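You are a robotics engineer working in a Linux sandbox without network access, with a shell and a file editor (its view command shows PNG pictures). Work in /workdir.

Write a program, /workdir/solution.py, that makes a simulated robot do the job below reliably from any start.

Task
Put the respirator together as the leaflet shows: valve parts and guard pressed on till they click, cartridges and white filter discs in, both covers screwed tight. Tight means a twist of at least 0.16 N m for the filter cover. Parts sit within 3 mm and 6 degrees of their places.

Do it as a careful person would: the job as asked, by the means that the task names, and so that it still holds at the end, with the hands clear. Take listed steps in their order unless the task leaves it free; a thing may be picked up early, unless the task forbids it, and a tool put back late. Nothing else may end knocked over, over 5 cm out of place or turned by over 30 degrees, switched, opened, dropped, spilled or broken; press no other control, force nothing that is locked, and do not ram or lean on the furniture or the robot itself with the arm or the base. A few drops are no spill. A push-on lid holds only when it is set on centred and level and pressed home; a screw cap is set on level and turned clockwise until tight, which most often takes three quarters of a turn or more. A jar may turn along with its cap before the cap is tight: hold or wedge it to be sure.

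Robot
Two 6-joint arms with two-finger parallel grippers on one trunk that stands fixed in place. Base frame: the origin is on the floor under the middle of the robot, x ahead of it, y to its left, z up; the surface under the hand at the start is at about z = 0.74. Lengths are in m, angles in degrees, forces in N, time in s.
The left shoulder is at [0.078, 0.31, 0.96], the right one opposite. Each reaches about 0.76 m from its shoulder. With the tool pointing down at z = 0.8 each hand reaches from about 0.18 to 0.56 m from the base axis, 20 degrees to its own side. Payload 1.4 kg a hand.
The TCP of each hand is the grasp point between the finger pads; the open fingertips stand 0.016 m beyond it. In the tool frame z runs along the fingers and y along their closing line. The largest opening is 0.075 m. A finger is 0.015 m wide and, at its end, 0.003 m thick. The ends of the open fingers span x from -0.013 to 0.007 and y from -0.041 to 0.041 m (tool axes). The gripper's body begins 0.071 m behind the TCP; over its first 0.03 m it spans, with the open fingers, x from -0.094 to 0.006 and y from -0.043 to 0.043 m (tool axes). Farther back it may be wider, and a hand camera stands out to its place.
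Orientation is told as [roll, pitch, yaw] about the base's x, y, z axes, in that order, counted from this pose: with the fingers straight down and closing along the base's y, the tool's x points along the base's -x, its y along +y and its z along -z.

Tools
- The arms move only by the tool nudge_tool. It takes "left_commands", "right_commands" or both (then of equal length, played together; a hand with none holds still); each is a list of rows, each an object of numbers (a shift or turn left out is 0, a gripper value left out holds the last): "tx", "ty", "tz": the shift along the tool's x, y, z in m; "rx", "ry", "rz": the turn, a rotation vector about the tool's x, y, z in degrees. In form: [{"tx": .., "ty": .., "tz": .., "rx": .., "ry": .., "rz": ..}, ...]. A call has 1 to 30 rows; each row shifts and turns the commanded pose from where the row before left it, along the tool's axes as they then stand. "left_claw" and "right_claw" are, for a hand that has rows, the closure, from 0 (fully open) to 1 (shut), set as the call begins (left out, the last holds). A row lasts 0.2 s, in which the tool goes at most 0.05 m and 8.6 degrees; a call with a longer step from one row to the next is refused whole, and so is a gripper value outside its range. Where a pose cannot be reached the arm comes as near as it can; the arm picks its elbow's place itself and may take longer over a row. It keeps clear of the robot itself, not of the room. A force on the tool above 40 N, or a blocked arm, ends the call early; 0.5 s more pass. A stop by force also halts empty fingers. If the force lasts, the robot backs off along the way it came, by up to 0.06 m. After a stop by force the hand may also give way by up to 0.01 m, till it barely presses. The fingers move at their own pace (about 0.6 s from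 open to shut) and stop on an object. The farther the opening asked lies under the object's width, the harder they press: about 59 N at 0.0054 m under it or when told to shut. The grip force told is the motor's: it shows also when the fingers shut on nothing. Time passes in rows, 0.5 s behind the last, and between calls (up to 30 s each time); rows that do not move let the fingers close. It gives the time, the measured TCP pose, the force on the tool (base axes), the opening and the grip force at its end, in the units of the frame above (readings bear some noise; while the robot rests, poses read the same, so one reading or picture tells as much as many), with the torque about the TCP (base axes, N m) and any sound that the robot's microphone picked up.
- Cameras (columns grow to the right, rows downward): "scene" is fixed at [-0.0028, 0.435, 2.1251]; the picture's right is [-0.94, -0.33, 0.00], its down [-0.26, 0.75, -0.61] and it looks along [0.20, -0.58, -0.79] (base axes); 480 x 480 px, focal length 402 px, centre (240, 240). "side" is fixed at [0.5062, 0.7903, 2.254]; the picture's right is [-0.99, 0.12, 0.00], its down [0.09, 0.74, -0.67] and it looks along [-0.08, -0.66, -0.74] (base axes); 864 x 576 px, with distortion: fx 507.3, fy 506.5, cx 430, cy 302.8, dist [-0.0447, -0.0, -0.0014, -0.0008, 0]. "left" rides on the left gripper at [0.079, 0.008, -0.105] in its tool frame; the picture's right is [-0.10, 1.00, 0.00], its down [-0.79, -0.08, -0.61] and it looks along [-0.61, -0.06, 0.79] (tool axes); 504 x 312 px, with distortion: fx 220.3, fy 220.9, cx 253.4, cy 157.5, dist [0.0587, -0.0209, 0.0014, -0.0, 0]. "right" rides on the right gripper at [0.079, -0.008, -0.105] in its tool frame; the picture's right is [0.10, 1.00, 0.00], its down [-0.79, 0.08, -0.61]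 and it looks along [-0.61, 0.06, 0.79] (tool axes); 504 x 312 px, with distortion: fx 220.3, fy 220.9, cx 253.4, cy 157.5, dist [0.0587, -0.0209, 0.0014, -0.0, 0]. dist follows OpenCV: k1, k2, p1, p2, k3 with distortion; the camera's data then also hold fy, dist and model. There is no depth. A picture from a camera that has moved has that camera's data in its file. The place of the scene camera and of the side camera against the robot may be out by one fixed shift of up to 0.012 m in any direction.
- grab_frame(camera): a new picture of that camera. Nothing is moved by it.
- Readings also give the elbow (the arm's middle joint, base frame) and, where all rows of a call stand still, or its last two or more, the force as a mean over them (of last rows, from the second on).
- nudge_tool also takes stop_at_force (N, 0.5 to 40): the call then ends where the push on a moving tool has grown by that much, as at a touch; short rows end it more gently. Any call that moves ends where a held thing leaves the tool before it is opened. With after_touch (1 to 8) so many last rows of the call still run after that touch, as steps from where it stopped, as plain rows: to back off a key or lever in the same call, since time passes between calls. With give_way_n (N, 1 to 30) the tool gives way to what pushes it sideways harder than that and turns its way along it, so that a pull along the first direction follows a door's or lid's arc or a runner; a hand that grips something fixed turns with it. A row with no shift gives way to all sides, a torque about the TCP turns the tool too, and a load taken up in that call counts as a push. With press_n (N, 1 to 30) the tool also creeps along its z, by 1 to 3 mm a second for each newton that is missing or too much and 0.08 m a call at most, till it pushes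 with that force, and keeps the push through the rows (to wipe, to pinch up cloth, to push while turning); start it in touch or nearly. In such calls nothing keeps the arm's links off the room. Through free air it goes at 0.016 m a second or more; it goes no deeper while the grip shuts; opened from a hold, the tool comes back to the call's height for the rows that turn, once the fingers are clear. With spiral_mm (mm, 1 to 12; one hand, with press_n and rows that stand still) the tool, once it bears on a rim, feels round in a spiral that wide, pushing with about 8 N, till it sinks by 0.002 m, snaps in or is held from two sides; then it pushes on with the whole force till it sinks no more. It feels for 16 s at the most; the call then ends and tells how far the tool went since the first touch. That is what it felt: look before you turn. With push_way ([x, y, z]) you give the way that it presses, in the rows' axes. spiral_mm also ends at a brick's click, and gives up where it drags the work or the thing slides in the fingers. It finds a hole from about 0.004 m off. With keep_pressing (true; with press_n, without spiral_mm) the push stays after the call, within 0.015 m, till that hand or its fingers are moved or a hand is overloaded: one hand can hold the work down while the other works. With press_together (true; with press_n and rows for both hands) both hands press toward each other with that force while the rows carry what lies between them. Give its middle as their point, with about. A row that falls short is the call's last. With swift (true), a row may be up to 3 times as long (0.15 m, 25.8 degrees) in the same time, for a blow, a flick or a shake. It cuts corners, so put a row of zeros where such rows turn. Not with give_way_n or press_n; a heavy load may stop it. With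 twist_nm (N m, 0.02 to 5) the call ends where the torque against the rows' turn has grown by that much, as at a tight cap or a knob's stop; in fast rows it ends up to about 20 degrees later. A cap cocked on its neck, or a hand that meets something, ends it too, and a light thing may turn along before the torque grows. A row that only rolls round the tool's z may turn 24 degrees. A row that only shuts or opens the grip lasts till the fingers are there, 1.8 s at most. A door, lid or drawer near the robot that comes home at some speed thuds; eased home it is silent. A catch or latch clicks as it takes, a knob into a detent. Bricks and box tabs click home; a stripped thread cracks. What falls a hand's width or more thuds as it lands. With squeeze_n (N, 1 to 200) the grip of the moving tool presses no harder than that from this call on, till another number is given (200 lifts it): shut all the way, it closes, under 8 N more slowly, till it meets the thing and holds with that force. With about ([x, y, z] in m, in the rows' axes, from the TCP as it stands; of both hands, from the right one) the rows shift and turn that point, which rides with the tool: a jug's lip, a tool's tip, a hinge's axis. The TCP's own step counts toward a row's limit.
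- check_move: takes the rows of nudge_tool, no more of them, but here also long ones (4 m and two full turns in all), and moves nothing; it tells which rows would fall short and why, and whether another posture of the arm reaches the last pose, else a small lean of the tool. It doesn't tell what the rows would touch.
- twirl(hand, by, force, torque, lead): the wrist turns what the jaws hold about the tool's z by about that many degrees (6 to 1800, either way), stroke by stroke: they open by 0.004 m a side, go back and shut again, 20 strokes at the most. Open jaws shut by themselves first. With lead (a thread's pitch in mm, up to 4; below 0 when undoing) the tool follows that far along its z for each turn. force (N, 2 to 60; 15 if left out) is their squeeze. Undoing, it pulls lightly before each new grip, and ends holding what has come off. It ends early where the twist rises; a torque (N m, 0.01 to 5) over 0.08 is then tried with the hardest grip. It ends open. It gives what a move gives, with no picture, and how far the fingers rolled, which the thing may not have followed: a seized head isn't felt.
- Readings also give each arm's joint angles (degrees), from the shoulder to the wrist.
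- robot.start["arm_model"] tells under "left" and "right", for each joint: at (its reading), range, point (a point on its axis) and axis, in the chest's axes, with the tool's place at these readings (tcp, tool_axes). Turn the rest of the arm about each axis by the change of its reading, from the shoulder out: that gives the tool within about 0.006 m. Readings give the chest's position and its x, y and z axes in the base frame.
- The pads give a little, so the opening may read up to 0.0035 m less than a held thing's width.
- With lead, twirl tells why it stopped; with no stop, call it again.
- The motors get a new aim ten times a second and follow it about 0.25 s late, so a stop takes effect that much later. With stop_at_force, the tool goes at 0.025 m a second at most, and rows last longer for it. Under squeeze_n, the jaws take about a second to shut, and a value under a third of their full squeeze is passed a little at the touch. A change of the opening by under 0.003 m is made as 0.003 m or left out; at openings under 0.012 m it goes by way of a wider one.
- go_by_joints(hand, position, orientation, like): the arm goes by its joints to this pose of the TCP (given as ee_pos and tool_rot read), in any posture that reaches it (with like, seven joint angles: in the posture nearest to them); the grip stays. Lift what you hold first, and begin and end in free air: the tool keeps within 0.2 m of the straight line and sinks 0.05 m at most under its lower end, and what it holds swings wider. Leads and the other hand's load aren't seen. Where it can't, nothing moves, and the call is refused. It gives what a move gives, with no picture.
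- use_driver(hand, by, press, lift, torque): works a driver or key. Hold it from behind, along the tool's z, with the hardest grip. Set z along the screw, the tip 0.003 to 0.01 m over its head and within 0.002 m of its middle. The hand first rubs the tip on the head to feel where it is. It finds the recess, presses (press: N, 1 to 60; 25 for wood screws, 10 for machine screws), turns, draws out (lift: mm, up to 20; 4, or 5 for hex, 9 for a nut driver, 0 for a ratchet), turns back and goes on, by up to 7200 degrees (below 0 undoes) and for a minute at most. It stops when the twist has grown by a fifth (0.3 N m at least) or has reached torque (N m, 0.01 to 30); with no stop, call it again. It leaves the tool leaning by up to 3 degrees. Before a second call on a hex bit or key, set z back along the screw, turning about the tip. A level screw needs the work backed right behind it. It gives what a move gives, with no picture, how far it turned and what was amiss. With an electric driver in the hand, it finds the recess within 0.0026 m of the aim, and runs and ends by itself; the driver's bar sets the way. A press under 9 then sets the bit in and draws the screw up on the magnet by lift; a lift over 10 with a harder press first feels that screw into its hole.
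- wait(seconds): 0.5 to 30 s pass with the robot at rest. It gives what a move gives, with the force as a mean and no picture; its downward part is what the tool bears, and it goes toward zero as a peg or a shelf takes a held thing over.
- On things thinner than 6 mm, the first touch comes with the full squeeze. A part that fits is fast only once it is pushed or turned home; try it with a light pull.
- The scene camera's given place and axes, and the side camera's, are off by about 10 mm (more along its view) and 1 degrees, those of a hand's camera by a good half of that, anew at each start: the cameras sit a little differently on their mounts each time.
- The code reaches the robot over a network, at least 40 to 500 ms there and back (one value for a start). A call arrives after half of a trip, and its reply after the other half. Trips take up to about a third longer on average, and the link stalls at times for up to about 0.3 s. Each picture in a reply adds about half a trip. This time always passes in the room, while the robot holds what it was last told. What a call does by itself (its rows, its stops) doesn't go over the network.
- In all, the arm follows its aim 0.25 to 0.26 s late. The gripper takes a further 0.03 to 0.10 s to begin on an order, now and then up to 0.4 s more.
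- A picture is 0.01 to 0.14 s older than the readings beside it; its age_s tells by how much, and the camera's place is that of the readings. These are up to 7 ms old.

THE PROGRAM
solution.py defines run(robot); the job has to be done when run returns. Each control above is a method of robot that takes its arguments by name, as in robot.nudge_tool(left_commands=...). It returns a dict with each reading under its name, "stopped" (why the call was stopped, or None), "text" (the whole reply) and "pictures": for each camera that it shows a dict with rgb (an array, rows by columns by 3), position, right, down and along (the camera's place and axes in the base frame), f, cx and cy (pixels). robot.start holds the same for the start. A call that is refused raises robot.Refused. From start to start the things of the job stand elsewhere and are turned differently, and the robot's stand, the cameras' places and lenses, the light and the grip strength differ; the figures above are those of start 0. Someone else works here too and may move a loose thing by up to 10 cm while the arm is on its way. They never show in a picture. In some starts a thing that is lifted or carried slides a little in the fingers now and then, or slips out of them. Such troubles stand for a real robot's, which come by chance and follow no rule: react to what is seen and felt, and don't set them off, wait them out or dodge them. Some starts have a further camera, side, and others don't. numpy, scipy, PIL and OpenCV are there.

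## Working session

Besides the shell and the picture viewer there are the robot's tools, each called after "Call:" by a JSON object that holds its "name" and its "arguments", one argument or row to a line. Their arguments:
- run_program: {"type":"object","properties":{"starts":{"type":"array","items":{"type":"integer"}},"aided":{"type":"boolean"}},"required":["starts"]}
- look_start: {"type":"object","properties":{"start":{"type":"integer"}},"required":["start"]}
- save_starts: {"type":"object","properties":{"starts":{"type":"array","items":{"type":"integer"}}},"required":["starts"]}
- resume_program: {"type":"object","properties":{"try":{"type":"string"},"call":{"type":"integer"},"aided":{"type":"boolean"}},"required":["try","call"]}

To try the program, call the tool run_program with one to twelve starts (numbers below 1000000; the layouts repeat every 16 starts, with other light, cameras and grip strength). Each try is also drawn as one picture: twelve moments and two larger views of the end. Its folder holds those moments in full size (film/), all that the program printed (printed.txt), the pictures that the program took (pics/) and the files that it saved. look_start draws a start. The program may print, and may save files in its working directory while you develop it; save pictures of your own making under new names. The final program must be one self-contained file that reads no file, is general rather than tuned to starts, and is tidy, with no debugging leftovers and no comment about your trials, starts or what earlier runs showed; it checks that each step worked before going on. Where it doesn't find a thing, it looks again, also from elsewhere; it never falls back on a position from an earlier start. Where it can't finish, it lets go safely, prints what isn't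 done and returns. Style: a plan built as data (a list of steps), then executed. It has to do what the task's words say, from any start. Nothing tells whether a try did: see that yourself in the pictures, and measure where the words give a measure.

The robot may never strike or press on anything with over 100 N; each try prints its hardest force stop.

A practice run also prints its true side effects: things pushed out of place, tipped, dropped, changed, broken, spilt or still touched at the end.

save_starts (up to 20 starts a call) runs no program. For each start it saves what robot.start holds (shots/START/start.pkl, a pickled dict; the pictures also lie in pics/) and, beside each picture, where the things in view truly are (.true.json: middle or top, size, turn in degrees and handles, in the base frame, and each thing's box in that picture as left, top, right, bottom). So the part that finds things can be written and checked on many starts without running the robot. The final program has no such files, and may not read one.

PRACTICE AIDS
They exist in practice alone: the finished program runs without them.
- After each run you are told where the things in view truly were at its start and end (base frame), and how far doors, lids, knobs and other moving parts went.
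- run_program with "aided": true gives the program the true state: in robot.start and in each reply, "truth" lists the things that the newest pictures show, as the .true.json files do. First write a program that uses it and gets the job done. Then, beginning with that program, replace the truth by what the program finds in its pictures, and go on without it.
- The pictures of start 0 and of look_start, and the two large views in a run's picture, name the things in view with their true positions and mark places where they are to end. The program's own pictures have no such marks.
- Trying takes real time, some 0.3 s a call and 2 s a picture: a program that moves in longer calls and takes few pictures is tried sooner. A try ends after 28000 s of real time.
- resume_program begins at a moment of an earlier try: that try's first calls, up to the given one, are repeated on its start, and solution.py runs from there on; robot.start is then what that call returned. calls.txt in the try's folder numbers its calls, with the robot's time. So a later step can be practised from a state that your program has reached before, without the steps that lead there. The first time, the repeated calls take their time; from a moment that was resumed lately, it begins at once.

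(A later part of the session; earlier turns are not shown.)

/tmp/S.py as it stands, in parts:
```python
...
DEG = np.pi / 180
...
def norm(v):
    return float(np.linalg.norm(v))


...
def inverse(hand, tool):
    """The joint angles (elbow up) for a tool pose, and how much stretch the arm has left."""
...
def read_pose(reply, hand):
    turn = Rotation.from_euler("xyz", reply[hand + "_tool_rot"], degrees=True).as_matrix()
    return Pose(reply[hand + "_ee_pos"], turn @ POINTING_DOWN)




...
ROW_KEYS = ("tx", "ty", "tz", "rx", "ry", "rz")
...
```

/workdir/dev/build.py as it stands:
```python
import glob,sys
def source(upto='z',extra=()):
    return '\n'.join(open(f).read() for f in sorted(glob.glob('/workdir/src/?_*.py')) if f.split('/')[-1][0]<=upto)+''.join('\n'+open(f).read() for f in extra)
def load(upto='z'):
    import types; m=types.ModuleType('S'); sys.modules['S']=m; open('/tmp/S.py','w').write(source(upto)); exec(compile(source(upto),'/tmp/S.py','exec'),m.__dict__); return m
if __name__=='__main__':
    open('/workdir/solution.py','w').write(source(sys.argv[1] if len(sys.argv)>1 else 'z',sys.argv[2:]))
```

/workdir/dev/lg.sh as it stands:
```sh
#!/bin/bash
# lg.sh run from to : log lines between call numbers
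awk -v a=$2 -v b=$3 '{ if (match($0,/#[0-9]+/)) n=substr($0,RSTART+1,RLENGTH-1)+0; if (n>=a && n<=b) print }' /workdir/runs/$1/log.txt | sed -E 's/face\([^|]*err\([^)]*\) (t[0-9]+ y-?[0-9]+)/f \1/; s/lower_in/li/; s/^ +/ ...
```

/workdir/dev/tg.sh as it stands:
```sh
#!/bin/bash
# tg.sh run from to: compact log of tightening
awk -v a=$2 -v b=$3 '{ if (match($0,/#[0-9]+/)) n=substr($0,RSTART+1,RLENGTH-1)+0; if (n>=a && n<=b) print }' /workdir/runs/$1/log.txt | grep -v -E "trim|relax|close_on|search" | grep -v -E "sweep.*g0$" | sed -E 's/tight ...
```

View /workdir/dev/a.png

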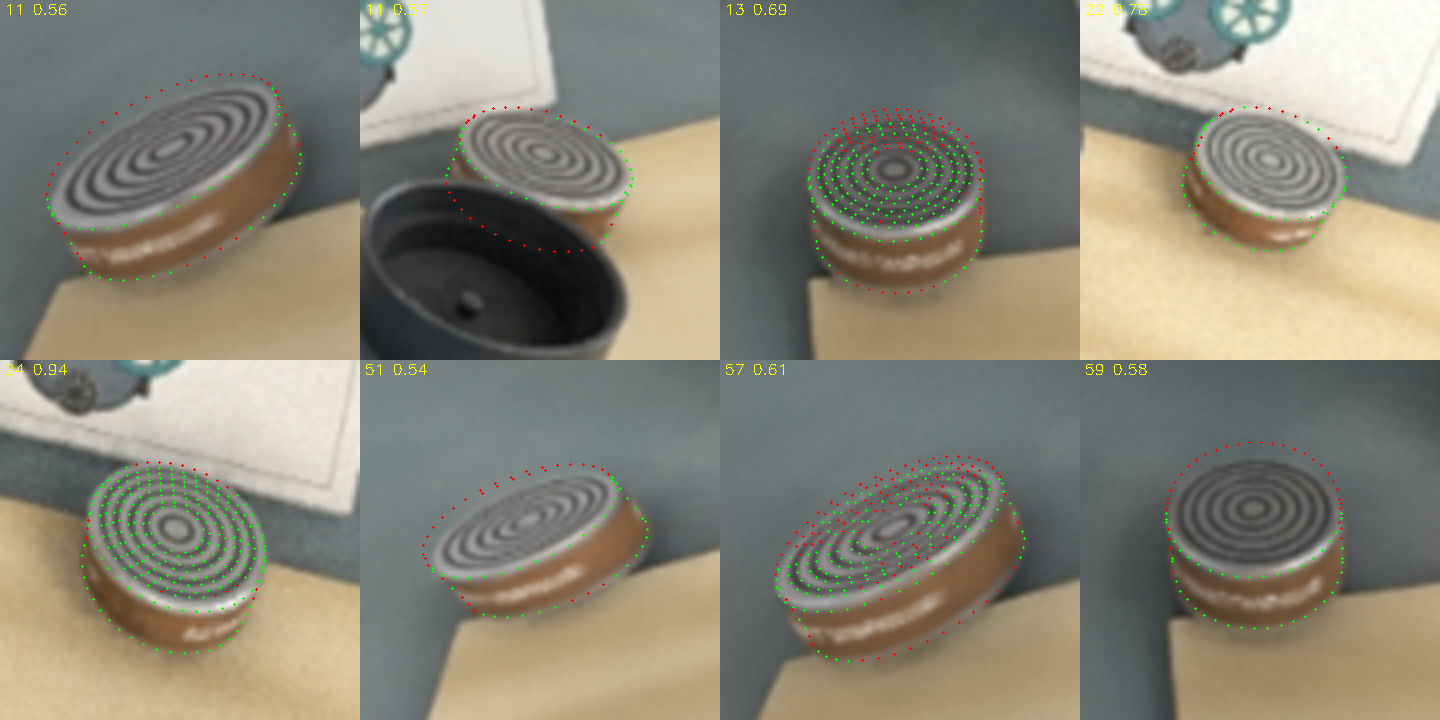

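```bash
cd /workdir; cat dev/wh.py; python3 dev/wh.py 030_start21 030_start23 030_start22 030_start16 030_start18 | cut -c1-900
```

```text
import pickle,sys,numpy as np,re
for d in sys.argv[1:]:
    L=pickle.load(open(f'/workdir/runs/{d}/log.pkl','rb')); hist={0:[],1:[]}; n=0
    for name,kw,r in L[1:]:
        n+='refused' not in r
        if name!='grab_frame': continue
        T=r.get('truth') or []; f=[t for t in T if 'facep' in t['name']]
        if not f or f[0]['tilt']>1: continue
        a=np.radians(f[0]['yaw']); R=np.array([[np.cos(a),np.sin(a)],[-np.sin(a),np.cos(a)]])
        for t in T:
            if 'white filter' in t['name'] and abs(t['centre'][2]-f[0]['centre'][2]-0.056)<0.0015:
                p=R@(np.array(t['centre'][:2])-f[0]['centre'][:2])*1000; k=int(p[0]<0); hist[k].append((n,*(p-[48*(1-2*k),10])))
    for k,h in hist.items():
        h=np.array(h); out=[]
        for i in range(0,len(h),max(6,len(h)//14)): c=h[i:i+6]; out.append('%d:(%.1f %.1f)'%(c[0,0],*np.median(c[:,1:],0)))
        print(d,k,' '.join(out))
030_start21 0 690:(0.1 -0.5) 714:(0.1 -0.5) 737:(0.1 -0.5) 767:(0.1 -0.5) 798:(0.1 -0.5) 825:(-0.1 0.5) 857:(-0.1 0.9) 892:(-1.4 0.2) 921:(-1.1 0.3) 964:(-1.4 0.5) 1010:(-0.5 0.8) 1039:(-0.2 0.4) 1096:(1.0 -3.9) 1157:(2.1 -3.6) 1232:(2.1 -3.6)
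030_start21 1 724:(-0.6 0.7) 752:(-0.6 0.7) 773:(-0.6 0.7) 802:(-0.6 0.7) 825:(2.0 3.2) 851:(1.6 3.0) 883:(0.8 3.2) 915:(0.6 3.2) 947:(2.5 2.5) 985:(2.7 3.2) 1017:(3.2 3.3) 1050:(3.1 1.5) 1102:(2.4 2.2) 1157:(2.8 2.4) 1230:(2.8 2.4)
030_start23 0 675:(-0.5 0.5) 746:(0.6 -0.4) 832:(0.5 0.5) 902:(-2.5 1.4) 971:(-0.2 2.1) 1051:(3.2 3.5) 1190:(1.7 2.4) 1253:(-2.1 1.7) 1306:(-2.1 1.7) 1359:(-2.1 1.7) 1412:(-2.1 1.7) 1464:(-2.1 1.7) 1518:(-2.1 1.7) 1570:(-2.1 1.7) 1623:(-2.1 1.7)
030_start23 1 630:(-0.7 1.5) 690:(-0.7 1.5) 774:(0.4 0.5) 861:(0.4 0.5) 924:(0.4 0.5) 1009:(0.6 1.0) 1132:(1.0 0.3) 1230:(1.6 -0.4) 1284:(0.4 0.3) 1340:(0.4 0.3) 1394:(0.4 0.3) 1450:(0.4 0.3) 1506:(0.4 0.3) 1561:(0.4 0.3) 1618:(0.4 0.3)
030_start22 0 616:(0.2 0.3) 633:(0.2 0.3) 658:(0.2 0.3) 681:(0.2 0.3) 697:(0.2 0.3) 718:(0.4 -0.6) 744:(-1.1 -0.6) 771:(-2.6 -1.3) 803:(-3.0 0.1) 821:(-3.0 0.1) 833:(-3.0 0.1)
030_start22 1 575:(0.4 -0.2) 591:(0.4 -0.2) 607:(0.4 -0.2) 627:(0.4 -0.2) 654:(0.4 -0.2) 674:(0.4 -0.2) 693:(0.4 -0.2) 705:(0.4 -0.2) 735:(0.7 0.3) 763:(0.1 -0.7) 792:(-0.6 -0.3) 817:(-0.6 -0.3) 829:(-0.6 -0.3)
030_start16 0 544:(0.1 0.4) 596:(0.1 0.4) 667:(0.1 0.4) 743:(-0.8 0.7) 815:(-0.8 0.7) 891:(-0.8 0.7) 955:(-0.5 1.6) 1031:(-0.8 0.7) 1114:(-1.2 0.8) 1190:(-1.8 1.0) 1256:(-2.7 1.3) 1333:(-2.0 1.5) 1398:(-2.0 1.8) 1496:(-0.9 0.8) 1579:(0.4 -0.7)
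030_start16 1 587:(0.9 0.2) 647:(10.3 6.8) 714:(10.0 5.8) 784:(11.2 8.1) 859:(14.9 11.6) 924:(14.2 12.9) 993:(13.9 11.9) 1060:(12.7 11.3) 1140:(11.3 10.1) 1216:(3.3 6.1) 1278:(5.5 8.2) 1351:(2.5 2.0) 1423:(2.6 2.4) 1515:(1.2 1.6) 1587:(2.9 0.1)
030_start18 0 730:(-1.0 0.0) 792:(-0.2 0.8) 875:(0.0 0.0) 952:(-1.2 -0.2) 1026:(-1.1 -1.2) 1113:(-1.1 -1.2) 1185:(-1.1 -1.2) 1262:(-0.6 -1.2) 1339:(-0.1 -1.2) 1414:(-0.1 -1.2) 1494:(0.7 -1.4) 1593:(0.6 0.7) 1712:(-1.1 0.3) 1862:(-5.3 -21.8) 2013:(-2.7 -19.3)
030_start18 1 690:(-1.0 2.0) 792:(-0.2 1.2) 931:(-0.2 -0.8) 1057:(-0.1 -1.8) 1194:(-0.1 -1.8) 1331:(-1.2 -0.9) 1458:(0.0 -1.0) 1628:(0.7 -1.1) 1862:(1.5 0.1) 2108:(2.5 0.3) 2238:(2.5 0.3) 2338:(2.5 0.3) 2438:(2.5 0.3) 2539:(2.5 0.3) 2640:(2.5 0.3)
```

```bash
cd /workdir; dev/tg.sh 030_start22 690 830 | head -80
```

```text
#691 leave_on:1575 l face(368 30 787) t1 y-113 err(-1 9 0) t0 y-115 s80 | c(75.7) true(75.5) t0 y36 s87
#693 leave_on:1577 l face(368 31 787) t1 y-113 err(-1 10 0) t0 y-115 s70 | c(75.9) true(75.5) t0 y36 s95
>> #693 tighten  t=980 real=1326
#695 l face(368 31 787) t1 y-113 err(-1 10 0) t0 y-115 s55!,55
#697 r face(368 31 787) t1 y-113 err(-1 10 0) t0 y-115 s75
#699 r face(368 31 787) t1 y-113 err(-1 10 0) t0 y-115 s80
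#701 r face(368 31 787) t1 y-113 err(-1 10 0) t0 y-115 s72
#703 r face(368 31 787) t1 y-113 err(-1 10 0) t0 y-115 s65
#705 l face(368 30 787) t1 y-113 err(-1 9 0) t0 y-115 s57
#707 l face(368 30 787) t1 y-113 err(-1 9 0) t0 y-115 s58
#715 sweep F(2.5 -0.7 3.6) Tz 0.07 yaw -54 w68.5 g31
#718 l face(368 30 787) t1 y-114 err(-2 9 0) t0 y-115 s63 | c(75.6) true(74.5) t0 y342 s86
#720 l face(368 31 787) t1 y-113 err(-2 10 0) t0 y-115 s62!,64
#724 sweep F(2.3 -0.8 4.0) Tz 0.08 yaw -54 w68.5 g30
#727 l face(369 31 787) t1 y-115 err(-1 9 0) t0 y-116 s62 | c(75.3) true(74.5) t0 y291 s86
#729 l face(369 31 787) t1 y-114 err(-1 9 0) t0 y-116 s56!,60
#732 sweep F(-1.2 2.4 3.3) Tz 0.06 yaw -54 w68.8 g31
#735 l face(369 32 787) t1 y-115 err(-1 10 0) t0 y-116 s61 | c(75.3) true(73.5) t0 y238 s84
#737 l face(369 32 787) t1 y-115 err(-1 10 0) t0 y-116 s55!,61
#741 sweep F(0.8 1.1 4.8) Tz 0.05 yaw -54 w67.9 g31
#744 l face(369 32 787) t1 y-116 err(-2 10 0) t0 y-117 s59!,59 | c(74.9) true(73.5) t0 y185 s84
#746 l face(370 32 787) t1 y-116 err(-1 10 0) t0 y-117 s59!,59
#749 sweep F(1.9 -0.4 4.1) Tz 0.09 yaw -54 w68.5 g30
#752 l face(372 35 787) t1 y-117 err(-2 10 0) t0 y-119 s63 | c(74.1) true(73.5) t0 y135 s86
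#754 l face(372 35 787) t1 y-116 err(-2 10 0) t0 y-118 s62!,56
#760 sweep F(3.8 -0.6 3.9) Tz 0.06 yaw -54 w69.0 g31
#763 l face(373 35 787) t1 y-118 err(-2 10 0) t0 y-120 s50!,58 | c(73.7) true(72.5) t0 y85 s83
#765 l face(373 35 787) t1 y-118 err(-2 10 0) t0 y-120 s58!,49!,50!
#768 sweep F(3.8 -0.6 4.7) Tz 0.05 yaw -54 w68.5 g31
#771 l face(375 36 787) t1 y-120 err(-2 10 0) t0 y-122 s43!,55 | c(73.5) true(72.5) t0 y35 s84
#773 l face(374 37 787) t1 y-119 err(-2 10 0) t0 y-121 s50!,47!,48!
#779 sweep F(4.1 -0.8 4.4) Tz 0.03 yaw -54 w67.9 g31
#782 l face(376 37 787) t1 y-121 err(-1 10 0) t0 y-123 s54!,59 | c(72.9) true(71.5) t0 y347 s83
#784 l face(376 37 787) t1 y-121 err(-1 10 0) t0 y-122 s46!,50!,47!
#789 sweep F(2.2 1.1 4.8) Tz 0.07 yaw -54 w68.7 g31
#792 l face(377 37 787) t1 y-123 err(-2 10 0) t0 y-125 s45!,53!,42! | c(72.8) true(71.5) t0 y300 s86
#794 l face(377 37 787) t1 y-123 err(-2 10 0) t0 y-125 s51!,45!,53!
#800 sweep F(3.4 -0.2 4.2) Tz 0.07 yaw -54 w68.5 g32
#803 l face(379 37 787) t1 y-125 err(-1 9 0) t0 y-127 s47!,53!,48! | c(72.6) true(71.5) t0 y254 s82
#805 l face(379 37 787) t1 y-125 err(-1 9 0) t0 y-127 s44!,39!,36!
!! #805 tighten: the facepiece has moved
>> #805 recover  t=1194 real=1683
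>> #810 tighten  t=1204 real=1689
#815 l face(378 38 787) t1 y-125 err(-2 10 0) t0 y-127 s35!,29!,38!
!! #815 tighten: the facepiece has moved
>> #815 recover  t=1214 real=1697
>> #815 tighten  t=1214 real=1697
#819 l face(378 39 787) t1 y-125 err(-2 11 0) t0 y-127 s35!,36!,39!
!! #819 tighten: the facepiece has moved
>> #819 recover  t=1220 real=1702
>> #819 tighten  t=1220 real=1702
#823 l face(378 39 787) t1 y-125 err(-2 11 0) t0 y-127 s30!,34!,37!
!! #823 tighten: the facepiece has moved
>> #823 recover  t=1226 real=1707
>> #823 tighten  t=1226 real=1707
#827 l face(378 39 787) t1 y-125 err(-2 11 0) t0 y-127 s30!,27!,38!
!! #827 tighten: the facepiece has moved
>> #827 recover  t=1232 real=1713
>> #827 tighten  t=1232 real=1713
```

```bash
cd /workdir; python3 - <<'E'
import pickle,numpy as np
L=pickle.load(open('/workdir/runs/030_start22/log.pkl','rb')); n=0
for name,kw,r in L[1:]:
    n+='refused' not in r
    if name!='grab_frame' or not 690<n<835: continue
    T=r.get('truth') or []; f=[t for t in T if 'facep' in t['name']]
    if not f: continue
    o=[]
    for t in T:
        if 'white filter' in t['name'] and t['centre'][2]>0.83:
            c=min([u for u in T if 'cartridge' in u['name']] or [t],key=lambda u:np.linalg.norm(np.subtract(u['centre'],t['centre'])))
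            o.append('w-c(%d %d) t%d y%d'%(*np.round(1000*np.subtract(t['centre'],c['centre'])[:2]),t['tilt'],(t['yaw']-f[0]['yaw'])%360))
    print(n,kw['camera'][0],'face',f[0]['centre'],f[0]['yaw'],f[0]['tilt'],o)
E
```

```text
691 l face [0.369, 0.021, 0.787] -115.0 0 ['w-c(-1 0) t0 y346', 'w-c(0 1) t0 y51']
693 l face [0.369, 0.021, 0.787] -115.0 0 ['w-c(-1 0) t0 y346', 'w-c(0 1) t0 y51']
695 l face [0.369, 0.021, 0.787] -115.0 0 ['w-c(-1 0) t0 y346', 'w-c(0 1) t0 y51']
697 r face [0.369, 0.021, 0.787] -115.0 0 ['w-c(-1 0) t0 y346', 'w-c(0 1) t0 y51']
699 r face [0.369, 0.021, 0.787] -115.0 0 ['w-c(-1 0) t0 y346', 'w-c(0 1) t0 y51']
701 r face [0.369, 0.021, 0.787] -115.0 0 ['w-c(-1 0) t0 y346', 'w-c(0 1) t0 y51']
703 r face [0.369, 0.021, 0.787] -115.0 0 ['w-c(-1 0) t0 y346', 'w-c(0 1) t0 y51']
705 l face [0.369, 0.021, 0.787] -115.0 0 ['w-c(-1 0) t0 y346', 'w-c(0 1) t0 y51']
707 l face [0.369, 0.021, 0.787] -115.0 0 ['w-c(-1 0) t0 y346', 'w-c(0 1) t0 y51']
718 l face [0.37, 0.021, 0.787] -115.0 0 ['w-c(-1 0) t0 y345', 'w-c(0 0) t0 y51']
720 l face [0.37, 0.021, 0.787] -115.0 0 ['w-c(-1 0) t0 y345', 'w-c(0 0) t0 y51']
727 l face [0.37, 0.022, 0.787] -116.0 0 ['w-c(-1 -1) t0 y345', 'w-c(0 0) t0 y51']
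729 l face [0.37, 0.022, 0.787] -116.0 0 ['w-c(-1 -1) t0 y345', 'w-c(0 0) t0 y51']
735 l face [0.37, 0.022, 0.787] -116.0 0 ['w-c(0 -1) t0 y345', 'w-c(-1 1) t0 y50']
737 l face [0.37, 0.022, 0.787] -116.0 0 ['w-c(-1 -1) t0 y345', 'w-c(-1 1) t0 y50']
744 l face [0.371, 0.022, 0.787] -117.0 0 ['w-c(-1 -1) t0 y345', 'w-c(0 1) t0 y50']
746 l face [0.371, 0.022, 0.787] -117.0 0 ['w-c(-1 0) t0 y345', 'w-c(0 1) t0 y51']
752 l face [0.374, 0.025, 0.787] -119.0 0 ['w-c(-1 -1) t0 y346', 'w-c(0 1) t0 y51']
754 l face [0.374, 0.025, 0.787] -118.0 0 ['w-c(-1 -1) t0 y345', 'w-c(0 1) t0 y51']
763 l face [0.375, 0.025, 0.787] -120.0 0 ['w-c(-1 0) t0 y346', 'w-c(0 2) t0 y51']
765 l face [0.375, 0.025, 0.787] -120.0 0 ['w-c(-1 0) t0 y346', 'w-c(0 2) t0 y51']
771 l face [0.377, 0.026, 0.787] -122.0 0 ['w-c(-1 0) t0 y346', 'w-c(0 2) t0 y51']
773 l face [0.376, 0.027, 0.787] -121.0 0 ['w-c(-1 0) t0 y346', 'w-c(1 2) t0 y51']
782 l face [0.377, 0.027, 0.787] -123.0 0 ['w-c(-1 0) t0 y346', 'w-c(0 2) t0 y51']
784 l face [0.377, 0.027, 0.787] -122.0 0 ['w-c(-1 0) t0 y345', 'w-c(0 2) t0 y50']
792 l face [0.379, 0.027, 0.787] -125.0 0 ['w-c(-1 0) t0 y345', 'w-c(0 2) t0 y51']
794 l face [0.379, 0.027, 0.787] -125.0 0 ['w-c(-1 0) t0 y346', 'w-c(0 2) t0 y51']
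803 l face [0.38, 0.028, 0.787] -127.0 0 ['w-c(-1 1) t0 y345', 'w-c(1 2) t0 y51']
805 l face [0.38, 0.028, 0.787] -127.0 0 ['w-c(-1 1) t0 y346', 'w-c(1 2) t0 y51']
813 l face [0.38, 0.028, 0.787] -127.0 0 ['w-c(-1 1) t0 y346', 'w-c(1 2) t0 y51']
815 l face [0.38, 0.028, 0.787] -127.0 0 ['w-c(-1 1) t0 y346', 'w-c(1 2) t0 y51']
817 l face [0.38, 0.028, 0.787] -127.0 0 ['w-c(-1 1) t0 y346', 'w-c(1 2) t0 y51']
819 l face [0.38, 0.028, 0.787] -127.0 0 ['w-c(-1 1) t0 y346', 'w-c(1 2) t0 y51']
821 l face [0.38, 0.028, 0.787] -127.0 0 ['w-c(-1 1) t0 y346', 'w-c(1 2) t0 y51']
823 l face [0.38, 0.028, 0.787] -127.0 0 ['w-c(-1 1) t0 y346', 'w-c(1 2) t0 y51']
825 l face [0.38, 0.028, 0.787] -127.0 0 ['w-c(-1 1) t0 y346', 'w-c(1 2) t0 y51']
827 l face [0.38, 0.028, 0.787] -127.0 0 ['w-c(-1 1) t0 y346', 'w-c(1 2) t0 y51']
829 l face [0.38, 0.028, 0.787] -127.0 0 ['w-c(-1 1) t0 y346', 'w-c(1 2) t0 y51']
831 l face [0.38, 0.028, 0.787] -127.0 0 ['w-c(-1 1) t0 y346', 'w-c(1 2) t0 y51']
833 l face [0.38, 0.028, 0.787] -127.0 0 ['w-c(-1 1) t0 y346', 'w-c(1 2) t0 y51']
```

```bash
cd /workdir; for s in 16 18 21 22 23; do echo == $s; grep -E "take .*facepiece|pop|close_on" runs/030_start$s/log.txt | grep -A2 "facepiece" | grep -E "facepiece|close_on|pop" | cut -c1-140 | head -12; done; ls runs | tail -40 | tr '\n' ' '
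```

```text
== 16
>> #230 take right facepiece lean 18 turn 14 cost 0.5 t=273 real=447
   #257 nudge_tool {'heard': 'pop, pop'}
     #257 close_on F(1.0 0.2 -0.1) Tz 0.00 moved(-0.2 -0.5 0.3) yaw -0 w62.0 g59
== 18
>> #318 take right facepiece lean 10 turn -15 cost 0.5 t=357 real=615
   #339 nudge_tool {'heard': 'pop, pop'}
     #339 close_on F(-4.2 -0.8 0.7) Tz -0.03 moved(0.1 0.3 -0.1) yaw 0 w50.7 g51
>> #360 take right facepiece lean 6 turn -85 cost 0.5 t=405 real=700
     #385 close_on F(-3.4 -1.7 0.5) Tz 0.01 moved(-0.4 -0.3 -0.2) yaw 0 w63.6 g52
     #425 close_on F(-0.4 1.0 0.3) Tz 0.03 moved(0.2 0.0 0.2) yaw -0 w12.6 g6
== 21
>> #228 take right facepiece lean 10 turn 24 cost 0.5 t=269 real=408
     #250 close_on F(5.9 3.2 -0.2) Tz 0.03 moved(0.3 0.3 0.4) yaw 0 w63.0 g51
>> #274 take right facepiece lean 10 turn -26 cost 0.5 t=327 real=495
   #301 nudge_tool {'heard': 'pop, pop'}
     #301 close_on F(0.0 0.2 1.3) Tz -0.01 moved(0.4 0.1 0.3) yaw -0 w49.1 g51
>> #1059 take right facepiece lean 10 turn -1 cost 0.4 t=1493 real=2008
>> #1100 take right facepiece lean 10 turn 18 cost 0.4 t=1565 real=2069
>> #1142 take right facepiece lean 10 turn 8 cost 0.4 t=1644 real=2133
>> #1184 take right facepiece lean 10 turn -1 cost 0.4 t=1724 real=2188
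>> #1226 take right facepiece lean 10 turn 38 cost 0.4 t=1804 real=2242
== 22
>> #249 take left facepiece lean 10 turn -24 cost 0.4 t=365 real=496
     #276 close_on F(-3.0 2.3 0.3) Tz 0.01 moved(-0.3 -0.3 -0.0) yaw -0 w62.5 g52
   #293 nudge_tool {'heard': 'pop'}
== 23
>> #30 take right facepiece lean 10 turn 5 cost 0.4 t=39 real=48
>> #34 take right facepiece lean 10 turn 25 cost 0.4 t=46 real=54
>> #38 take right facepiece lean 10 turn 35 cost 0.4 t=50 real=59
>> #42 take right facepiece lean 14 turn 15 cost 0.4 t=54 real=64
     #69 close_on F(0.4 0.3 -0.1) Tz 0.02 moved(-0.7 -0.4 -0.2) yaw 0 w63.3 g59
     #111 close_on F(1.0 0.9 0.1) Tz 0.00 moved(-0.7 0.1 0.1) yaw 0 w28.9 g41
>> #317 take right facepiece lean 10 turn 6 cost 0.5 t=359 real=477
     #341 close_on F(-1.3 -0.2 1.3) Tz -0.03 moved(-0.2 0.4 -0.1) yaw 0 w62.9 g59
     #378 close_on F(-1.9 0.7 0.6) Tz -0.02 moved(-0.3 0.5 -0.2) yaw 0 w11.8 g8
>> #1074 take left facepiece lean 10 turn -15 cost 0.5 t=1280 real=1774
     #1110 close_on F(1.6 -2.0 0.2) Tz 0.01 moved(-0.2 -0.2 0.1) yaw -0 w63.3 g59
>> #1136 take left facepiece lean 14 turn 4 cost 0.5 t=1357 real=1872
009_start11 009_start2 009_start3 009_start4 009_start5 009_start6 009_start7 009_start8 009_start9 010_start12 010_start13 010_start14 010_start15 011_start1 011_start4 012_start1 013_start1 014_start1 015_start1 016_start1 017_start1 018_start1 019_start1 020_start1 021_start1 022_start1 023_start1 024_start1 025_start1 026_start1 027_start12 028_start1 029_start1 029_start4 030_start16 030_start18 030_start19 030_start21 030_start22 030_start23 
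```

```bash
cd /workdir; dev/lg.sh 030_start21 752 823 150 | sed -E 's/ F\([^)]*\) w[0-9.]+$//' | head -70
```

```text
#752 take:1429 l cove(481 213 763) t1 err(-3 -4 -2) t0 s76
 #753 close_on F(-2.4 0.2 1.8) Tz 0.04 moved(0.1 -0.1 -0.1) yaw -0 w68.6 g28
#754 take:1436 l cove(480 213 763) t1 err(-4 -4 -2) t0 s77
#756 take:1438 l cove(478 213 814) t1 err(-3 -4 -1) t1 s74
>> #756 li second cup in hand(2.6 0.3 27.8)(-7 -0 -57) t=994 real=1270
#759 li:1499 l f t0 y-100 s69 | cove on(1.2 2.0 134.4) t0.1 true(0.0 2.9 133.5) t1 y316 s73
#761 li:1502 l f t0 y-100 s69 | cove on(0.9 3.2 124.5) t0.3 true(-0.1 3.9 123.5) t1 y316 s76
#763 li:1502 l f t0 y-100 s65 | cove on(0.3 2.4 109.2) t1.0 true(0.0 2.9 107.5) t2 y316 s77
 trim (-2.3 0.7 -7.2) -> (0.2 0.3 0.3) 3
#767 li:1508 l f t0 y-100 s63 | cove on(0.1 -0.0 102.1) t1.1 true(0.4 0.9 100.5) t1 y316 s82
 trim (0.0 0.1 -4.5) -> (-0.1 0.2 -0.3) 1
#769 li:1514 l f t0 y-100 s63 | cove on(0.4 -0.0 98.0) t1.2 true(0.4 0.9 96.5) t1 y316 s82
 trim (0.1 0.3 -4.8) -> (0.1 0.2 -0.3) 3
#773 li:1514 l f t0 y-100 s61 | cove on(-0.6 -0.0 93.5) t1.4 true(-0.8 1.7 91.5) t1 y316 s84
 trim (-0.1 -0.6 -4.7) -> (0.7 0.1 -2.2) 3
#777 li:1514 l f t0 y-100 s63 | cove on(0.2 -0.1 90.4) t1.4 true(0.4 0.9 89.5) t1 y316 s84
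 trim (0.1 0.1 -6.1) -> (0.6 -0.2 -1.5) 2
#780 li:1514 l f t0 y-100 s68 | cove on(-0.2 -0.9 85.8) t1.6 true(0.4 0.9 85.5) t1 y316 s85
 trim (0.8 -0.4 -5.9) -> (0.2 -0.2 -1.7) 2
#783 li:1514 l f t0 y-100 s62 | cove on(-0.3 -0.4 81.2) t1.6 true(0.4 0.9 80.5) t1 y316 s87
 trim (0.3 -0.4 -5.7) -> (-1.0 0.7 -2.7) 3
#787 li:1514 l f t0 y-100 s63 | cove on(0.6 1.4 77.9) t1.8 true(1.0 3.0 77.5) t1 y316 s89
#789 li:1521 l f t0 y-100 s62 | cove on(0.7 1.4 77.7) t1.8 true(1.0 3.0 77.5) t1 y316 s86
 #790 relax F(-3.6 2.4 -1.0) Tz -0.01 moved(0.1 -0.0 0.5) yaw -0 w68.6 g28
 trim (-1.0 0.7 23.9) -> (0.5 -0.1 -0.2) 4
#795 li:1508 l f t0 y-100 s62 | cove on(-0.1 -0.6 102.3) t0.3 true(0.4 0.9 101.5) t1 y315 s83
 trim (0.5 -0.2 -4.7) -> (0.0 0.1 -0.2) 2
#798 li:1514 l f t0 y-100 s62 | cove on(0.5 0.2 98.1) t0.7 true(1.4 1.1 97.5) t1 y315 s83
 trim (-0.2 0.5 -5.0) -> (-0.4 0.8 -1.8) 3
#802 li:1514 l f t0 y-100 s64 | cove on(0.3 0.3 95.3) t1.0 true(1.2 2.1 94.5) t1 y315 s81
 trim (-0.3 0.4 -6.5) -> (-0.4 0.5 -0.3) 1
#804 li:1514 l f t0 y-100 s63 | cove on(0.7 0.7 89.1) t1.3 true(1.2 2.1 88.5) t1 y315 s87
 trim (-0.6 0.9 -4.7) -> (-0.5 0.1 0.0) 3
#808 li:1514 l f t0 y-100 s63 | cove on(-0.3 0.3 83.8) t1.9 true(0.2 1.9 83.5) t1 y315 s85
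 trim (-0.4 -0.2 -3.9) -> (-0.6 0.1 -1.0) 2
#811 li:1514 l f t0 y-100 s67 | cove on(0.2 0.8 80.7) t1.9 true(1.2 2.1 80.5) t1 y315 s85
 trim (-0.8 0.4 -5.2) -> (0.1 -0.2 -1.5) 3
#815 li:1514 l f t0 y-100 s71 | cove on(0.0 -0.3 76.7) t4.1 true(0.4 0.9 76.5) t4 y315 s87
#817 li:1521 l f t0 y-100 s71 | cove on(0.1 -0.5 76.6) t4.4 true(0.4 0.9 76.5) t4 y315 s85
>> #817 catch_thread  t=1056 real=1374
 #818 sweep F(2.5 -0.8 3.6) Tz 0.07 moved(-0.2 -0.2 0.8) yaw -17 w68.6 g28
 #819 relax F(-1.2 1.3 -0.1) Tz 0.00 moved(0.0 -0.0 0.3) yaw -0 w68.6 g28
#821 leave_on:1575 l f t0 y-100 s82 | cove on(-0.1 0.2 74.2) t1.0 true(0.4 0.9 75.5) t0 y298 s86 | whit on(-0.5 -1.5 93.7) t6.0 true(2.0 3.2 92.0) t0 
#823 leave_on:1577 l f t0 y-100 s71 | cove on(-0.1 0.3 74.2) t1.1 true(0.4 0.9 75.5) t0 y298 s95 | whit on(-0.5 -1.5 93.7) t6.0 true(2.0 3.2 92.0) t0 
>> #823 tighten  t=1064 real=1386
```

```bash
cd /workdir; dev/lg.sh 030_start23 704 918 150 | grep -v trim | sed -E 's/ F\([^)]*\) w[0-9.]+$//' | head -75
```

```text
#704 take:1436 l cove(454 304 761) t7 err(3 -4 -0) t8 s79
#706 take:1438 l cove(452 304 813) t7 err(4 -4 0) t8 s78
>> #706 li first cup in hand(1.8 0.6 28.0)(-8 -2 -57) t=794 real=1018
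#709 li:1499 l f t0 y87 s73 | cove on(2.4 3.5 128.3) t1.1 true(3.4 3.7 127.5) t1 y300 s84
#711 li:1502 l f t0 y87 s73 | cove on(0.4 -2.0 122.2) t0.2 true(1.6 -1.4 121.5) t1 y300 s81
#713 li:1502 l f t0 y87 s68 | cove on(-0.6 -0.8 107.7) t0.4 true(0.6 -0.4 107.5) t1 y300 s84
#720 li:1508 l f t0 y87 s74 | cove on(0.2 -0.5 100.3) t1.2 true(0.6 -0.4 98.5) t1 y300 s85
#724 li:1514 l f t0 y87 s70 | cove on(-0.4 -0.7 99.3) t1.3 true(-0.4 -0.5 97.5) t1 y300 s88
#728 li:1514 l f t0 y87 s79 | cove on(0.5 -0.0 92.1) t2.1 true(0.6 -0.4 90.5) t0 y300 s91
#732 li:1514 l f t0 y87 s75 | cove on(-0.9 -1.1 89.9) t1.8 true(-1.4 -0.5 88.5) t0 y300 s90
#736 li:1514 l f t0 y87 s75 | cove on(-0.1 1.1 83.1) t2.2 true(-0.5 0.5 81.5) t1 y300 s90
#740 li:1514 l f t0 y87 s73 | cove on(-0.4 -0.5 81.8) t1.8 true(0.6 -1.4 80.5) t1 y300 s91
#744 li:1514 l f t0 y87 s75 | cove on(-1.1 -2.2 79.6) t1.9 true(-0.3 -2.5 78.5) t1 y300 s90
#746 li:1521 l f t0 y87 s70 | cove on(-1.4 -2.1 79.6) t1.9 true(-0.3 -3.5 78.5) t0 y300 s93
 #747 relax F(0.7 -0.2 0.3) Tz 0.01 moved(0.2 -0.2 0.8) yaw -0 w68.8 g29
#755 li:1508 l f t0 y87 s70 | cove on(0.9 -0.3 101.0) t1.0 true(1.6 -1.4 99.5) t1 y300 s87
#758 li:1508 l f t0 y87 s68 | cove on(-0.1 -0.0 102.1) t0.7 true(0.6 -1.4 100.5) t1 y300 s86
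#762 li:1514 l f t0 y87 s72 | cove on(-0.1 -0.2 99.2) t0.8 true(0.6 -1.4 98.5) t1 y300 s88
#766 li:1514 l f t0 y87 s71 | cove on(0.1 0.5 91.0) t1.6 true(0.6 -0.4 89.5) t0 y300 s86
#770 li:1514 l f t0 y87 s80 | cove on(-0.4 -1.2 90.6) t1.4 true(0.7 -2.4 89.5) t1 y300 s90
#774 li:1514 l f t0 y87 s67 | cove on(-0.3 -0.4 85.2) t1.6 true(-0.4 -1.5 83.5) t0 y300 s90
#778 li:1514 l f t0 y87 s77 | cove on(-0.7 -0.2 81.7) t1.7 true(-0.4 -1.5 80.5) t0 y300 s92
#782 li:1514 l f t0 y87 s68 | cove on(-1.7 -2.4 79.4) t1.4 true(-1.3 -3.5 78.5) t0 y300 s89
#784 li:1521 l f t0 y87 s77 | cove on(-1.8 -2.2 79.3) t1.3 true(-1.3 -3.5 78.5) t0 y300 s93
 #785 relax F(0.3 -0.2 0.2) Tz 0.01 moved(0.2 -0.2 0.6) yaw -0 w68.8 g29
#793 li:1508 l f t0 y87 s73 | cove on(1.6 -0.4 101.7) t0.7 true(2.6 -1.3 100.5) t1 y300 s87
#796 li:1514 l f t0 y87 s70 | cove on(1.2 0.2 97.4) t0.7 true(2.6 -0.3 97.5) t1 y300 s88
#800 li:1514 l f t0 y87 s70 | cove on(1.6 0.8 93.1) t1.3 true(2.6 -0.3 92.5) t1 y300 s88
#804 li:1514 l f t0 y87 s71 | cove on(1.7 0.3 88.0) t1.4 true(2.6 -1.3 87.5) t1 y300 s92
#807 li:1514 l f t0 y87 s78 | cove on(1.6 -0.8 84.0) t1.5 true(2.7 -2.3 83.5) t1 y300 s94
#811 li:1514 l f t0 y87 s77 | cove on(-0.1 -2.0 79.4) t1.2 true(0.7 -3.4 78.5) t1 y300 s93
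#815 li:1514 l f t0 y87 s70 | cove on(-0.2 -1.8 79.1) t1.3 true(0.7 -3.4 78.5) t1 y300 s94
#817 li:1521 l f t0 y87 s75 | cove on(-0.3 -1.7 79.0) t1.1 true(0.7 -3.4 78.5) t1 y300 s93
 #818 relax F(0.9 -0.3 0.3) Tz -0.01 moved(0.1 -0.1 0.7) yaw -0 w68.8 g29
#827 li:1508 l f t0 y87 s72 | cove on(0.0 -0.2 101.7) t0.6 true(0.6 -0.4 101.5) t2 y300 s87
#832 li:1508 l f t0 y87 s66 | cove on(-0.4 1.2 102.1) t0.4 true(0.5 0.6 102.5) t1 y300 s85
#836 li:1514 l f t0 y87 s63 | cove on(0.4 -3.3 95.4) t0.6 true(1.5 0.6 95.5) t1 y300 s89
#839 li:1514 l f t0 y87 s62 | cove on(-1.0 -0.2 94.7) t1.3 true(0.3 4.5 95.5) t0 y300 s90
#843 li:1514 l f t0 y87 s65 | cove on(0.1 -0.1 91.4) t2.1 true(1.3 4.6 92.5) t0 y300 s89
#847 li:1514 l f t0 y87 s64 | cove on(-0.7 -1.1 90.1) t2.3 true(0.3 4.5 92.5) t0 y300 s87
#849 li:1521 l f t0 y87 s66 | cove on(-0.5 -1.0 89.9) t2.1 true(0.4 3.5 91.5) t0 y300 s87
 #850 relax F(3.5 -2.5 1.9) Tz -0.04 moved(0.3 -0.1 0.5) yaw 0 w68.8 g29
#857 li:1508 l f t0 y87 s66 | cove on(-0.9 0.1 101.9) t1.4 true(-0.7 5.5 101.5) t1 y300 s89
#861 li:1514 l f t0 y87 s62 | cove on(-2.6 -0.3 96.7) t1.3 true(-0.7 4.5 97.5) t1 y300 s87
#865 li:1514 l f t0 y87 s63 | cove on(-0.7 -0.5 94.6) t1.3 true(0.3 4.5 95.5) t1 y300 s89
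#869 li:1514 l f t0 y87 s62 | cove on(-1.5 -1.6 90.1) t1.2 true(-0.6 3.5 90.5) t1 y300 s89
#873 li:1514 l f t0 y87 s66 | cove on(-1.1 0.7 83.8) t2.5 true(-0.7 4.5 83.5) t1 y300 s90
#876 li:1514 l f t0 y87 s64 | cove on(-1.4 -0.7 80.0) t2.7 true(-0.6 3.5 79.5) t1 y300 s90
#880 li:1514 l f t0 y87 s65 | cove on(-1.5 -1.0 79.1) t2.9 true(-0.6 3.5 78.5) t1 y300 s92
#882 li:1521 l f t0 y87 s73 | cove on(-1.0 1.7 79.5) t2.7 true(-0.6 3.5 78.5) t1 y300 s92
 #883 relax F(-0.6 0.8 0.8) Tz -0.04 moved(0.2 -0.2 0.5) yaw -0 w68.8 g29
#886 li:1508 l f t0 y87 s62 | cove on(0.7 -1.0 100.7) t1.4 true(1.5 1.6 99.5) t2 y300 s89
#888 li:1508 l f t0 y87 s59 | cove on(0.5 -1.0 100.5) t1.4 true(1.5 1.6 99.5) t2 y300 s90
#892 li:1514 l f t0 y87 s70 | cove on(-1.1 -0.7 98.0) t1.2 true(-0.4 -0.5 97.5) t2 y300 s87
#895 li:1514 l f t0 y87 s62 | cove on(0.2 -3.6 91.6) t1.6 true(0.6 -1.4 91.5) t2 y300 s88
#899 li:1514 l f t0 y87 s64 | cove on(-0.8 -2.8 90.6) t1.1 true(-0.4 -0.5 90.5) t2 y300 s91
#902 li:1514 l f t0 y87 s74 | cove on(0.3 -0.8 83.1) t1.8 true(0.5 0.6 82.5) t2 y300 s95
#906 li:1514 l f t0 y87 s63 | cove on(-0.9 -2.8 81.5) t1.4 true(-1.4 -0.5 80.5) t2 y300 s92
#910 li:1514 l f t1 y87 s67 | cove on(0.2 -0.5 76.8) t1.7 true(-0.5 1.5 75.5) t1 y300 s92
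#912 li:1521 l f t1 y87 s72 | cove on(0.3 -0.2 76.5) t1.7 true(-0.5 1.5 75.5) t1 y300 s94
>> #912 catch_thread  t=998 real=1373
 #913 sweep F(4.3 -1.8 3.3) Tz 0.09 moved(0.5 0.5 0.0) yaw -17 w68.4 g28
 #914 relax F(0.7 0.6 0.9) Tz 0.00 moved(0.2 -0.2 0.3) yaw 0 w68.4 g28
#916 leave_on:1575 l f t0 y87 s63 | cove on(-0.1 -1.4 74.7) t1.5 true(-0.5 0.5 75.5) t0 y283 s93 | whit on(0.5 1.1 93.5) t5.5 true(-2.5 1.4 92.0) t0 s
#918 leave_on:1577 l f t0 y87 s70 | cove on(-0.4 -1.1 75.3) t1.6 true(-0.5 0.5 75.5) t0 y283 s94 | whit on(0.5 1.1 93.5) t5.5 true(-2.5 1.4 92.0) t0 s
>> #918 tighten  t=1006 real=1385
```

```bash
cd /workdir; dev/lg.sh 030_start23 713 815 150 | grep trim | tr '\n' ';' | sed 's/trim//g'; echo; python3 - <<'E'
import sys; sys.path.insert(0,'/workdir/dev')
import build,pickle; S=build.load('z'); from S import *
np.set_printoptions(precision=2,suppress=True,linewidth=200)
L=pickle.load(open('/workdir/runs/030_start23/log.pkl','rb')); n=0; cmd=None; hand='left'; prev=None
for name,kw,r in L[1:]:
    n+='refused' not in r
    if name=='nudge_tool' and 'left_commands' in kw and 712<=n<=746:
        q=inverse(hand,read_pose(r,hand))[0]; mv=np.sum([[x.get(k,0) for k in ROW_KEYS] for x in kw['left_commands']],0)
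        print(n,len(kw['left_commands']),'dq',(q-prev)/DEG if prev is not None else q/DEG,'mv',mv*[1e3,1e3,1e3,1,1,1],'F',r['left_ft_force']); prev=q
E
```

```text
  (-0.7 0.6 -5.7) -> (-0.4 0.2 1.8) 6;  (-0.5 -0.2 -2.7) -> (-0.7 0.4 -1.6) 3;  (-0.6 0.4 -6.2) -> (-0.0 0.2 1.0) 3;  (-0.0 -0.5 -3.3) -> (-0.5 0.6 -1.1) 3;  (-1.0 0.9 -5.5) -> (-0.1 0.1 1.0) 3;  (1.1 -0.1 -3.2) -> (-0.5 0.4 -1.6) 3;  (-0.4 0.4 -6.3) -> (-1.2 1.2 -3.8) 3;  (-2.3 1.9 21.6) -> (-0.4 0.1 0.4) 7;  (-0.4 -0.8 1.0) -> (0.0 0.1 -0.4) 2;  (-0.0 0.1 -4.6) -> (0.1 0.0 -1.8) 3;  (-0.2 0.1 -6.0) -> (0.2 -0.2 2.2) 3;  (0.5 -0.2 -2.2) -> (-1.0 0.3 -1.6) 3;  (-1.1 0.4 -6.3) -> (-0.5 0.3 -1.0) 3;  (-0.4 0.3 -5.3) -> (-0.4 0.5 -1.7) 3;  (-0.1 0.6 -6.2) -> (-2.0 1.7 -3.8) 3;  (-2.1 3.6 22.1) -> (-0.4 0.1 -0.8) 7;  (-0.4 -0.3 -4.1) -> (0.7 0.1 0.2) 2;  (0.2 0.0 -4.2) -> (0.3 -0.8 -0.0) 3;  (0.8 -0.4 -4.4) -> (0.0 -0.4 0.7) 3;  (0.3 -0.5 -3.7) -> (-0.0 -0.1 0.6) 2;  (-0.8 -0.2 -4.1) -> (-2.0 1.7 0.3) 3;  (-1.9 1.6 -3.9) -> (-1.6 1.5 -3.3) 3;
712 3 dq [42.23 43.13 65.82 63.57 86.25  2.72] mv [ 3.51 -0.45 15.18  0.38  0.31  0.01] F [0.5, 0.6, 1.1]
714 4 dq [-0.    1.19 -0.07 -0.42 -0.03  0.  ] mv [-1.89  0.29  6.13  0.01 -0.1   0.01] F [-3.7, 3.7, -0.9]
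715 3 dq [ 0.03 -0.15 -0.21  0.16  0.11  0.03] mv [ -0.71  -0.8  -12.11   0.05  -0.93   0.06] F [4.0, -2.5, -0.7]
716 2 dq [-0.    0.03 -0.02  0.1   0.29 -0.  ] mv [ 2.31  1.23  2.59 -0.37  0.73 -0.05] F [2.1, -2.8, 0.5]
717 2 dq [-0.06 -0.1   0.44  0.05 -0.21  0.04] mv [ 1.14 -1.65  0.    0.58  0.3  -0.02] F [4.4, -3.3, 1.5]
718 2 dq [ 0.07 -0.   -0.11 -0.29 -0.08 -0.04] mv [-7.09 -1.06 -3.03  0.27 -1.96  0.14] F [1.8, -2.2, -1.4]
719 2 dq [-0.07  0.02 -0.01  0.09 -0.    0.03] mv [ 3.77  0.85  2.71 -0.22  1.1  -0.08] F [-1.3, 0.6, -1.2]
721 3 dq [ 0.06 -0.03  0.13 -0.5  -0.09 -0.05] mv [-0.21  0.04 10.63  0.2   0.58 -0.04] F [-1.2, 1.4, 0.5]
722 3 dq [-0.01  0.12  0.03  0.06  0.09 -0.01] mv [ 2.95  0.7   1.89 -0.19  0.84 -0.06] F [-0.7, 1.8, -0.2]
723 2 dq [-0.02 -0.01 -0.05  0.16 -0.01 -0.02] mv [-0.63 -0.17 -5.76 -0.06 -0.51  0.04] F [0.7, -0.6, 0.4]
725 4 dq [ 0.03  0.2   0.15 -0.76  0.02  0.03] mv [-2.51  0.42  8.05  0.01 -0.16  0.01] F [-1.9, 3.2, -0.1]
726 4 dq [ 0.08  0.98 -0.13  0.25  0.06  0.09] mv [ 3.42  0.45  3.49 -0.07  1.05 -0.07] F [-6.7, 6.0, -0.6]
727 3 dq [-0.07 -0.04 -0.31  0.46  0.09 -0.07] mv [ -2.82   1.04 -12.74  -0.62  -1.49   0.09] F [-1.2, 0.1, -2.1]
729 3 dq [ 0.02  0.06  0.1  -0.58 -0.28  0.02] mv [ 1.02 -1.32 14.66  0.7   1.08 -0.06] F [-2.1, 1.1, 0.7]
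730 3 dq [-0.06  0.18  0.04 -0.02 -0.02 -0.06] mv [ 3.09  0.29  1.88 -0.04  0.88 -0.06] F [-0.4, 2.0, 1.0]
731 2 dq [ 0.02  0.01 -0.07  0.16 -0.    0.02] mv [-0.53 -0.39 -5.24  0.02 -0.44  0.03] F [1.8, -0.8, 1.3]
733 4 dq [ 0.02  0.1   0.34 -0.34 -0.    0.02] mv [ 0.35  0.5   6.98 -0.02  0.49 -0.03] F [0.4, 0.1, 1.9]
734 3 dq [ 0.06  1.   -0.11 -0.09  0.07  0.06] mv [-0.32  0.22  3.5  -0.01  0.11 -0.01] F [0.7, 0.1, -0.8]
735 3 dq [ 0.01 -0.38  0.05  0.03  0.02  0.01] mv [ -3.39  -1.06 -12.91   0.08  -1.6    0.11] F [2.1, -1.7, -1.3]
737 3 dq [-0.12  0.15  0.2  -0.83  0.22 -0.02] mv [-0.72  2.88 13.08 -0.73  0.5  -0.03] F [-4.6, 3.7, -0.9]
738 2 dq [ 0.08  0.05 -0.24  0.2  -0.   -0.02] mv [ 1.17  0.16 -3.55 -0.11  0.1  -0.01] F [-2.1, 1.2, -0.6]
739 3 dq [-0.12 -0.09  0.22  0.08  0.09 -0.02] mv [ 1.71  0.33 -0.32 -0.11  0.41 -0.02] F [-4.8, 5.3, -0.5]
741 4 dq [ 0.08  0.28 -0.34 -0.13  0.01 -0.02] mv [-3.37 -0.25  8.01  0.2  -0.42  0.02] F [-0.2, 0.3, 0.6]
742 4 dq [ 0.03  0.16  0.13 -0.08  0.09  0.03] mv [ 5.88  0.56  4.7  -0.09  1.7  -0.1 ] F [2.1, -2.0, 3.6]
743 3 dq [ 0.11  0.11 -0.16  0.14 -0.1   0.01] mv [ 1.01 -1.29  1.08  0.47  0.32 -0.02] F [-1.5, 2.4, 3.1]
745 6 dq [-0.08  0.03 -0.02 -0.    0.    0.02] mv [ 2.4   1.05  3.33 -0.38  0.05  0.21] F [3.4, -2.8, 4.9]
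```

```bash
cd /workdir; dev/lg.sh 030_start21 1059 1098 150 | sed -E 's/ w[0-9.]+$//' ; dev/lg.sh 030_start21 469 488 150 | sed -E 's/ w[0-9.]+$//'; dev/lg.sh 030_start23 1105 1117 190; cat runs/030_start21/printed.txt | head -20
```

```text
>> #1059 take right facepiece lean 10 turn -1 cost 0.4 t=1493 real=2008
#1061 take:1421 r f t0 y-133 s80 F(-4 -5 -1)
#1063 take:1424 r f t0 y-133 s82 F(0 1 2)
#1065 take:1424 r f t0 y-133 s79 F(-0 -1 0)
 trim (4.6 -6.4 -11.1) -> (3.1 -5.3 -6.6) 8
#1074 take:1426 r f t0 y-133 s71 F(2 2 -1)
 trim (3.0 -4.9 -13.2) -> (4.0 -6.7 -6.7) 3
 trim (4.0 -6.6 -13.7) -> (5.1 -4.8 -5.2) 3
 trim (5.1 -4.8 -12.2) -> (5.4 -6.5 -5.5) 3
 trim (5.4 -6.5 -12.5) -> (5.1 -7.7 -6.5) 3
 trim (5.1 -7.7 -13.5) -> (4.0 -7.8 -7.8) 3
 trim (4.0 -7.8 -14.8) -> (3.1 -12.2 -9.5) 6
#1096 take:1429 r f t0 y-133 s59 F(-0 -0 1)
!! #1096 take: the fingers do not get round the facepiece
!! #1096 tighten: the fingers do not get round the facepiece
>> #1096 recover  t=1561 real=2064
>> #1098 tighten  t=1565 real=2067
>> #469 take right blue lean 34 turn -10 cost 22.7 t=645 real=848
#471 take:1421 r blue(569 -144 749) t20 err(-8 -4 -3) t24 s100 F(8 3 3)
#473 take:1424 r blue(569 -144 749) t20 err(-8 -4 -3) t24 s100 F(-10 -2 -1)
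#475 take:1424 r blue(569 -144 749) t20 err(-8 -4 -3) t24 s100 F(-4 -0 0)
 trim (2.2 -0.0 1.3) -> (-0.8 -0.0 1.6) 3
#479 take:1426 r blue(569 -144 749) t20 err(-8 -4 -3) t24 s97 F(2 0 -1)
 trim (-2.7 0.3 -4.3) -> (-0.1 0.8 -0.9) 1
 trim (-2.3 0.9 -7.0) -> (2.1 1.1 1.1) 6
#487 take:1429 r blue(569 -144 749) t20 err(-6 -4 -5) t0 s61 F(3 0 1)
!! #487 take: the fingers do not get round the blue valve disc
!! #487 fit: the fingers do not get round the blue valve disc
>> #487 recover  t=667 real=868
#1109 take:1429 l f t0 y53 s50 F(-1 3 -0) w75.1
 #1110 close_on F(1.6 -2.0 0.2) Tz 0.01 moved(-0.2 -0.2 0.1) yaw -0 w63.3 g59
#1111 take:1436 l f t0 y53 s58 F(2 -2 0) w63.3
#1113 take:1438 l f t2 y53 s56 F(0 0 -4) w63.3
>> #1113 put_down (373 -108 823) t=1327 real=1815
#1115 put_down:1452 l f t2 y93 s81 F(-6 8 -3) w63.3
!! #1115 put_down: the left arm does not reach
!! #1115 tighten: the left arm does not reach
>> #1115 recover  t=1331 real=1825
>> #1116 tighten  t=1333 real=1830
>> #1116 put_down (338 -77 826) t=1333 real=1830
press a blue disc onto the pin in one cup: the right arm does not reach
press a blue disc onto the pin in the other cup: the fingers do not get round the blue valve disc
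screw that cover tight: the facepiece has moved
screw that cover tight: the facepiece has moved
screw that cover tight: the facepiece has moved
screw that cover tight: the fingers do not get round the facepiece
screw that cover tight: the fingers do not get round the facepiece
screw that cover tight: the fingers do not get round the facepiece
screw that cover tight: the fingers do not get round the facepiece
screw that cover tight: the fingers do not get round the facepiece
Not done: screw that cover tight; set the other cover on; screw that cover tight too
```

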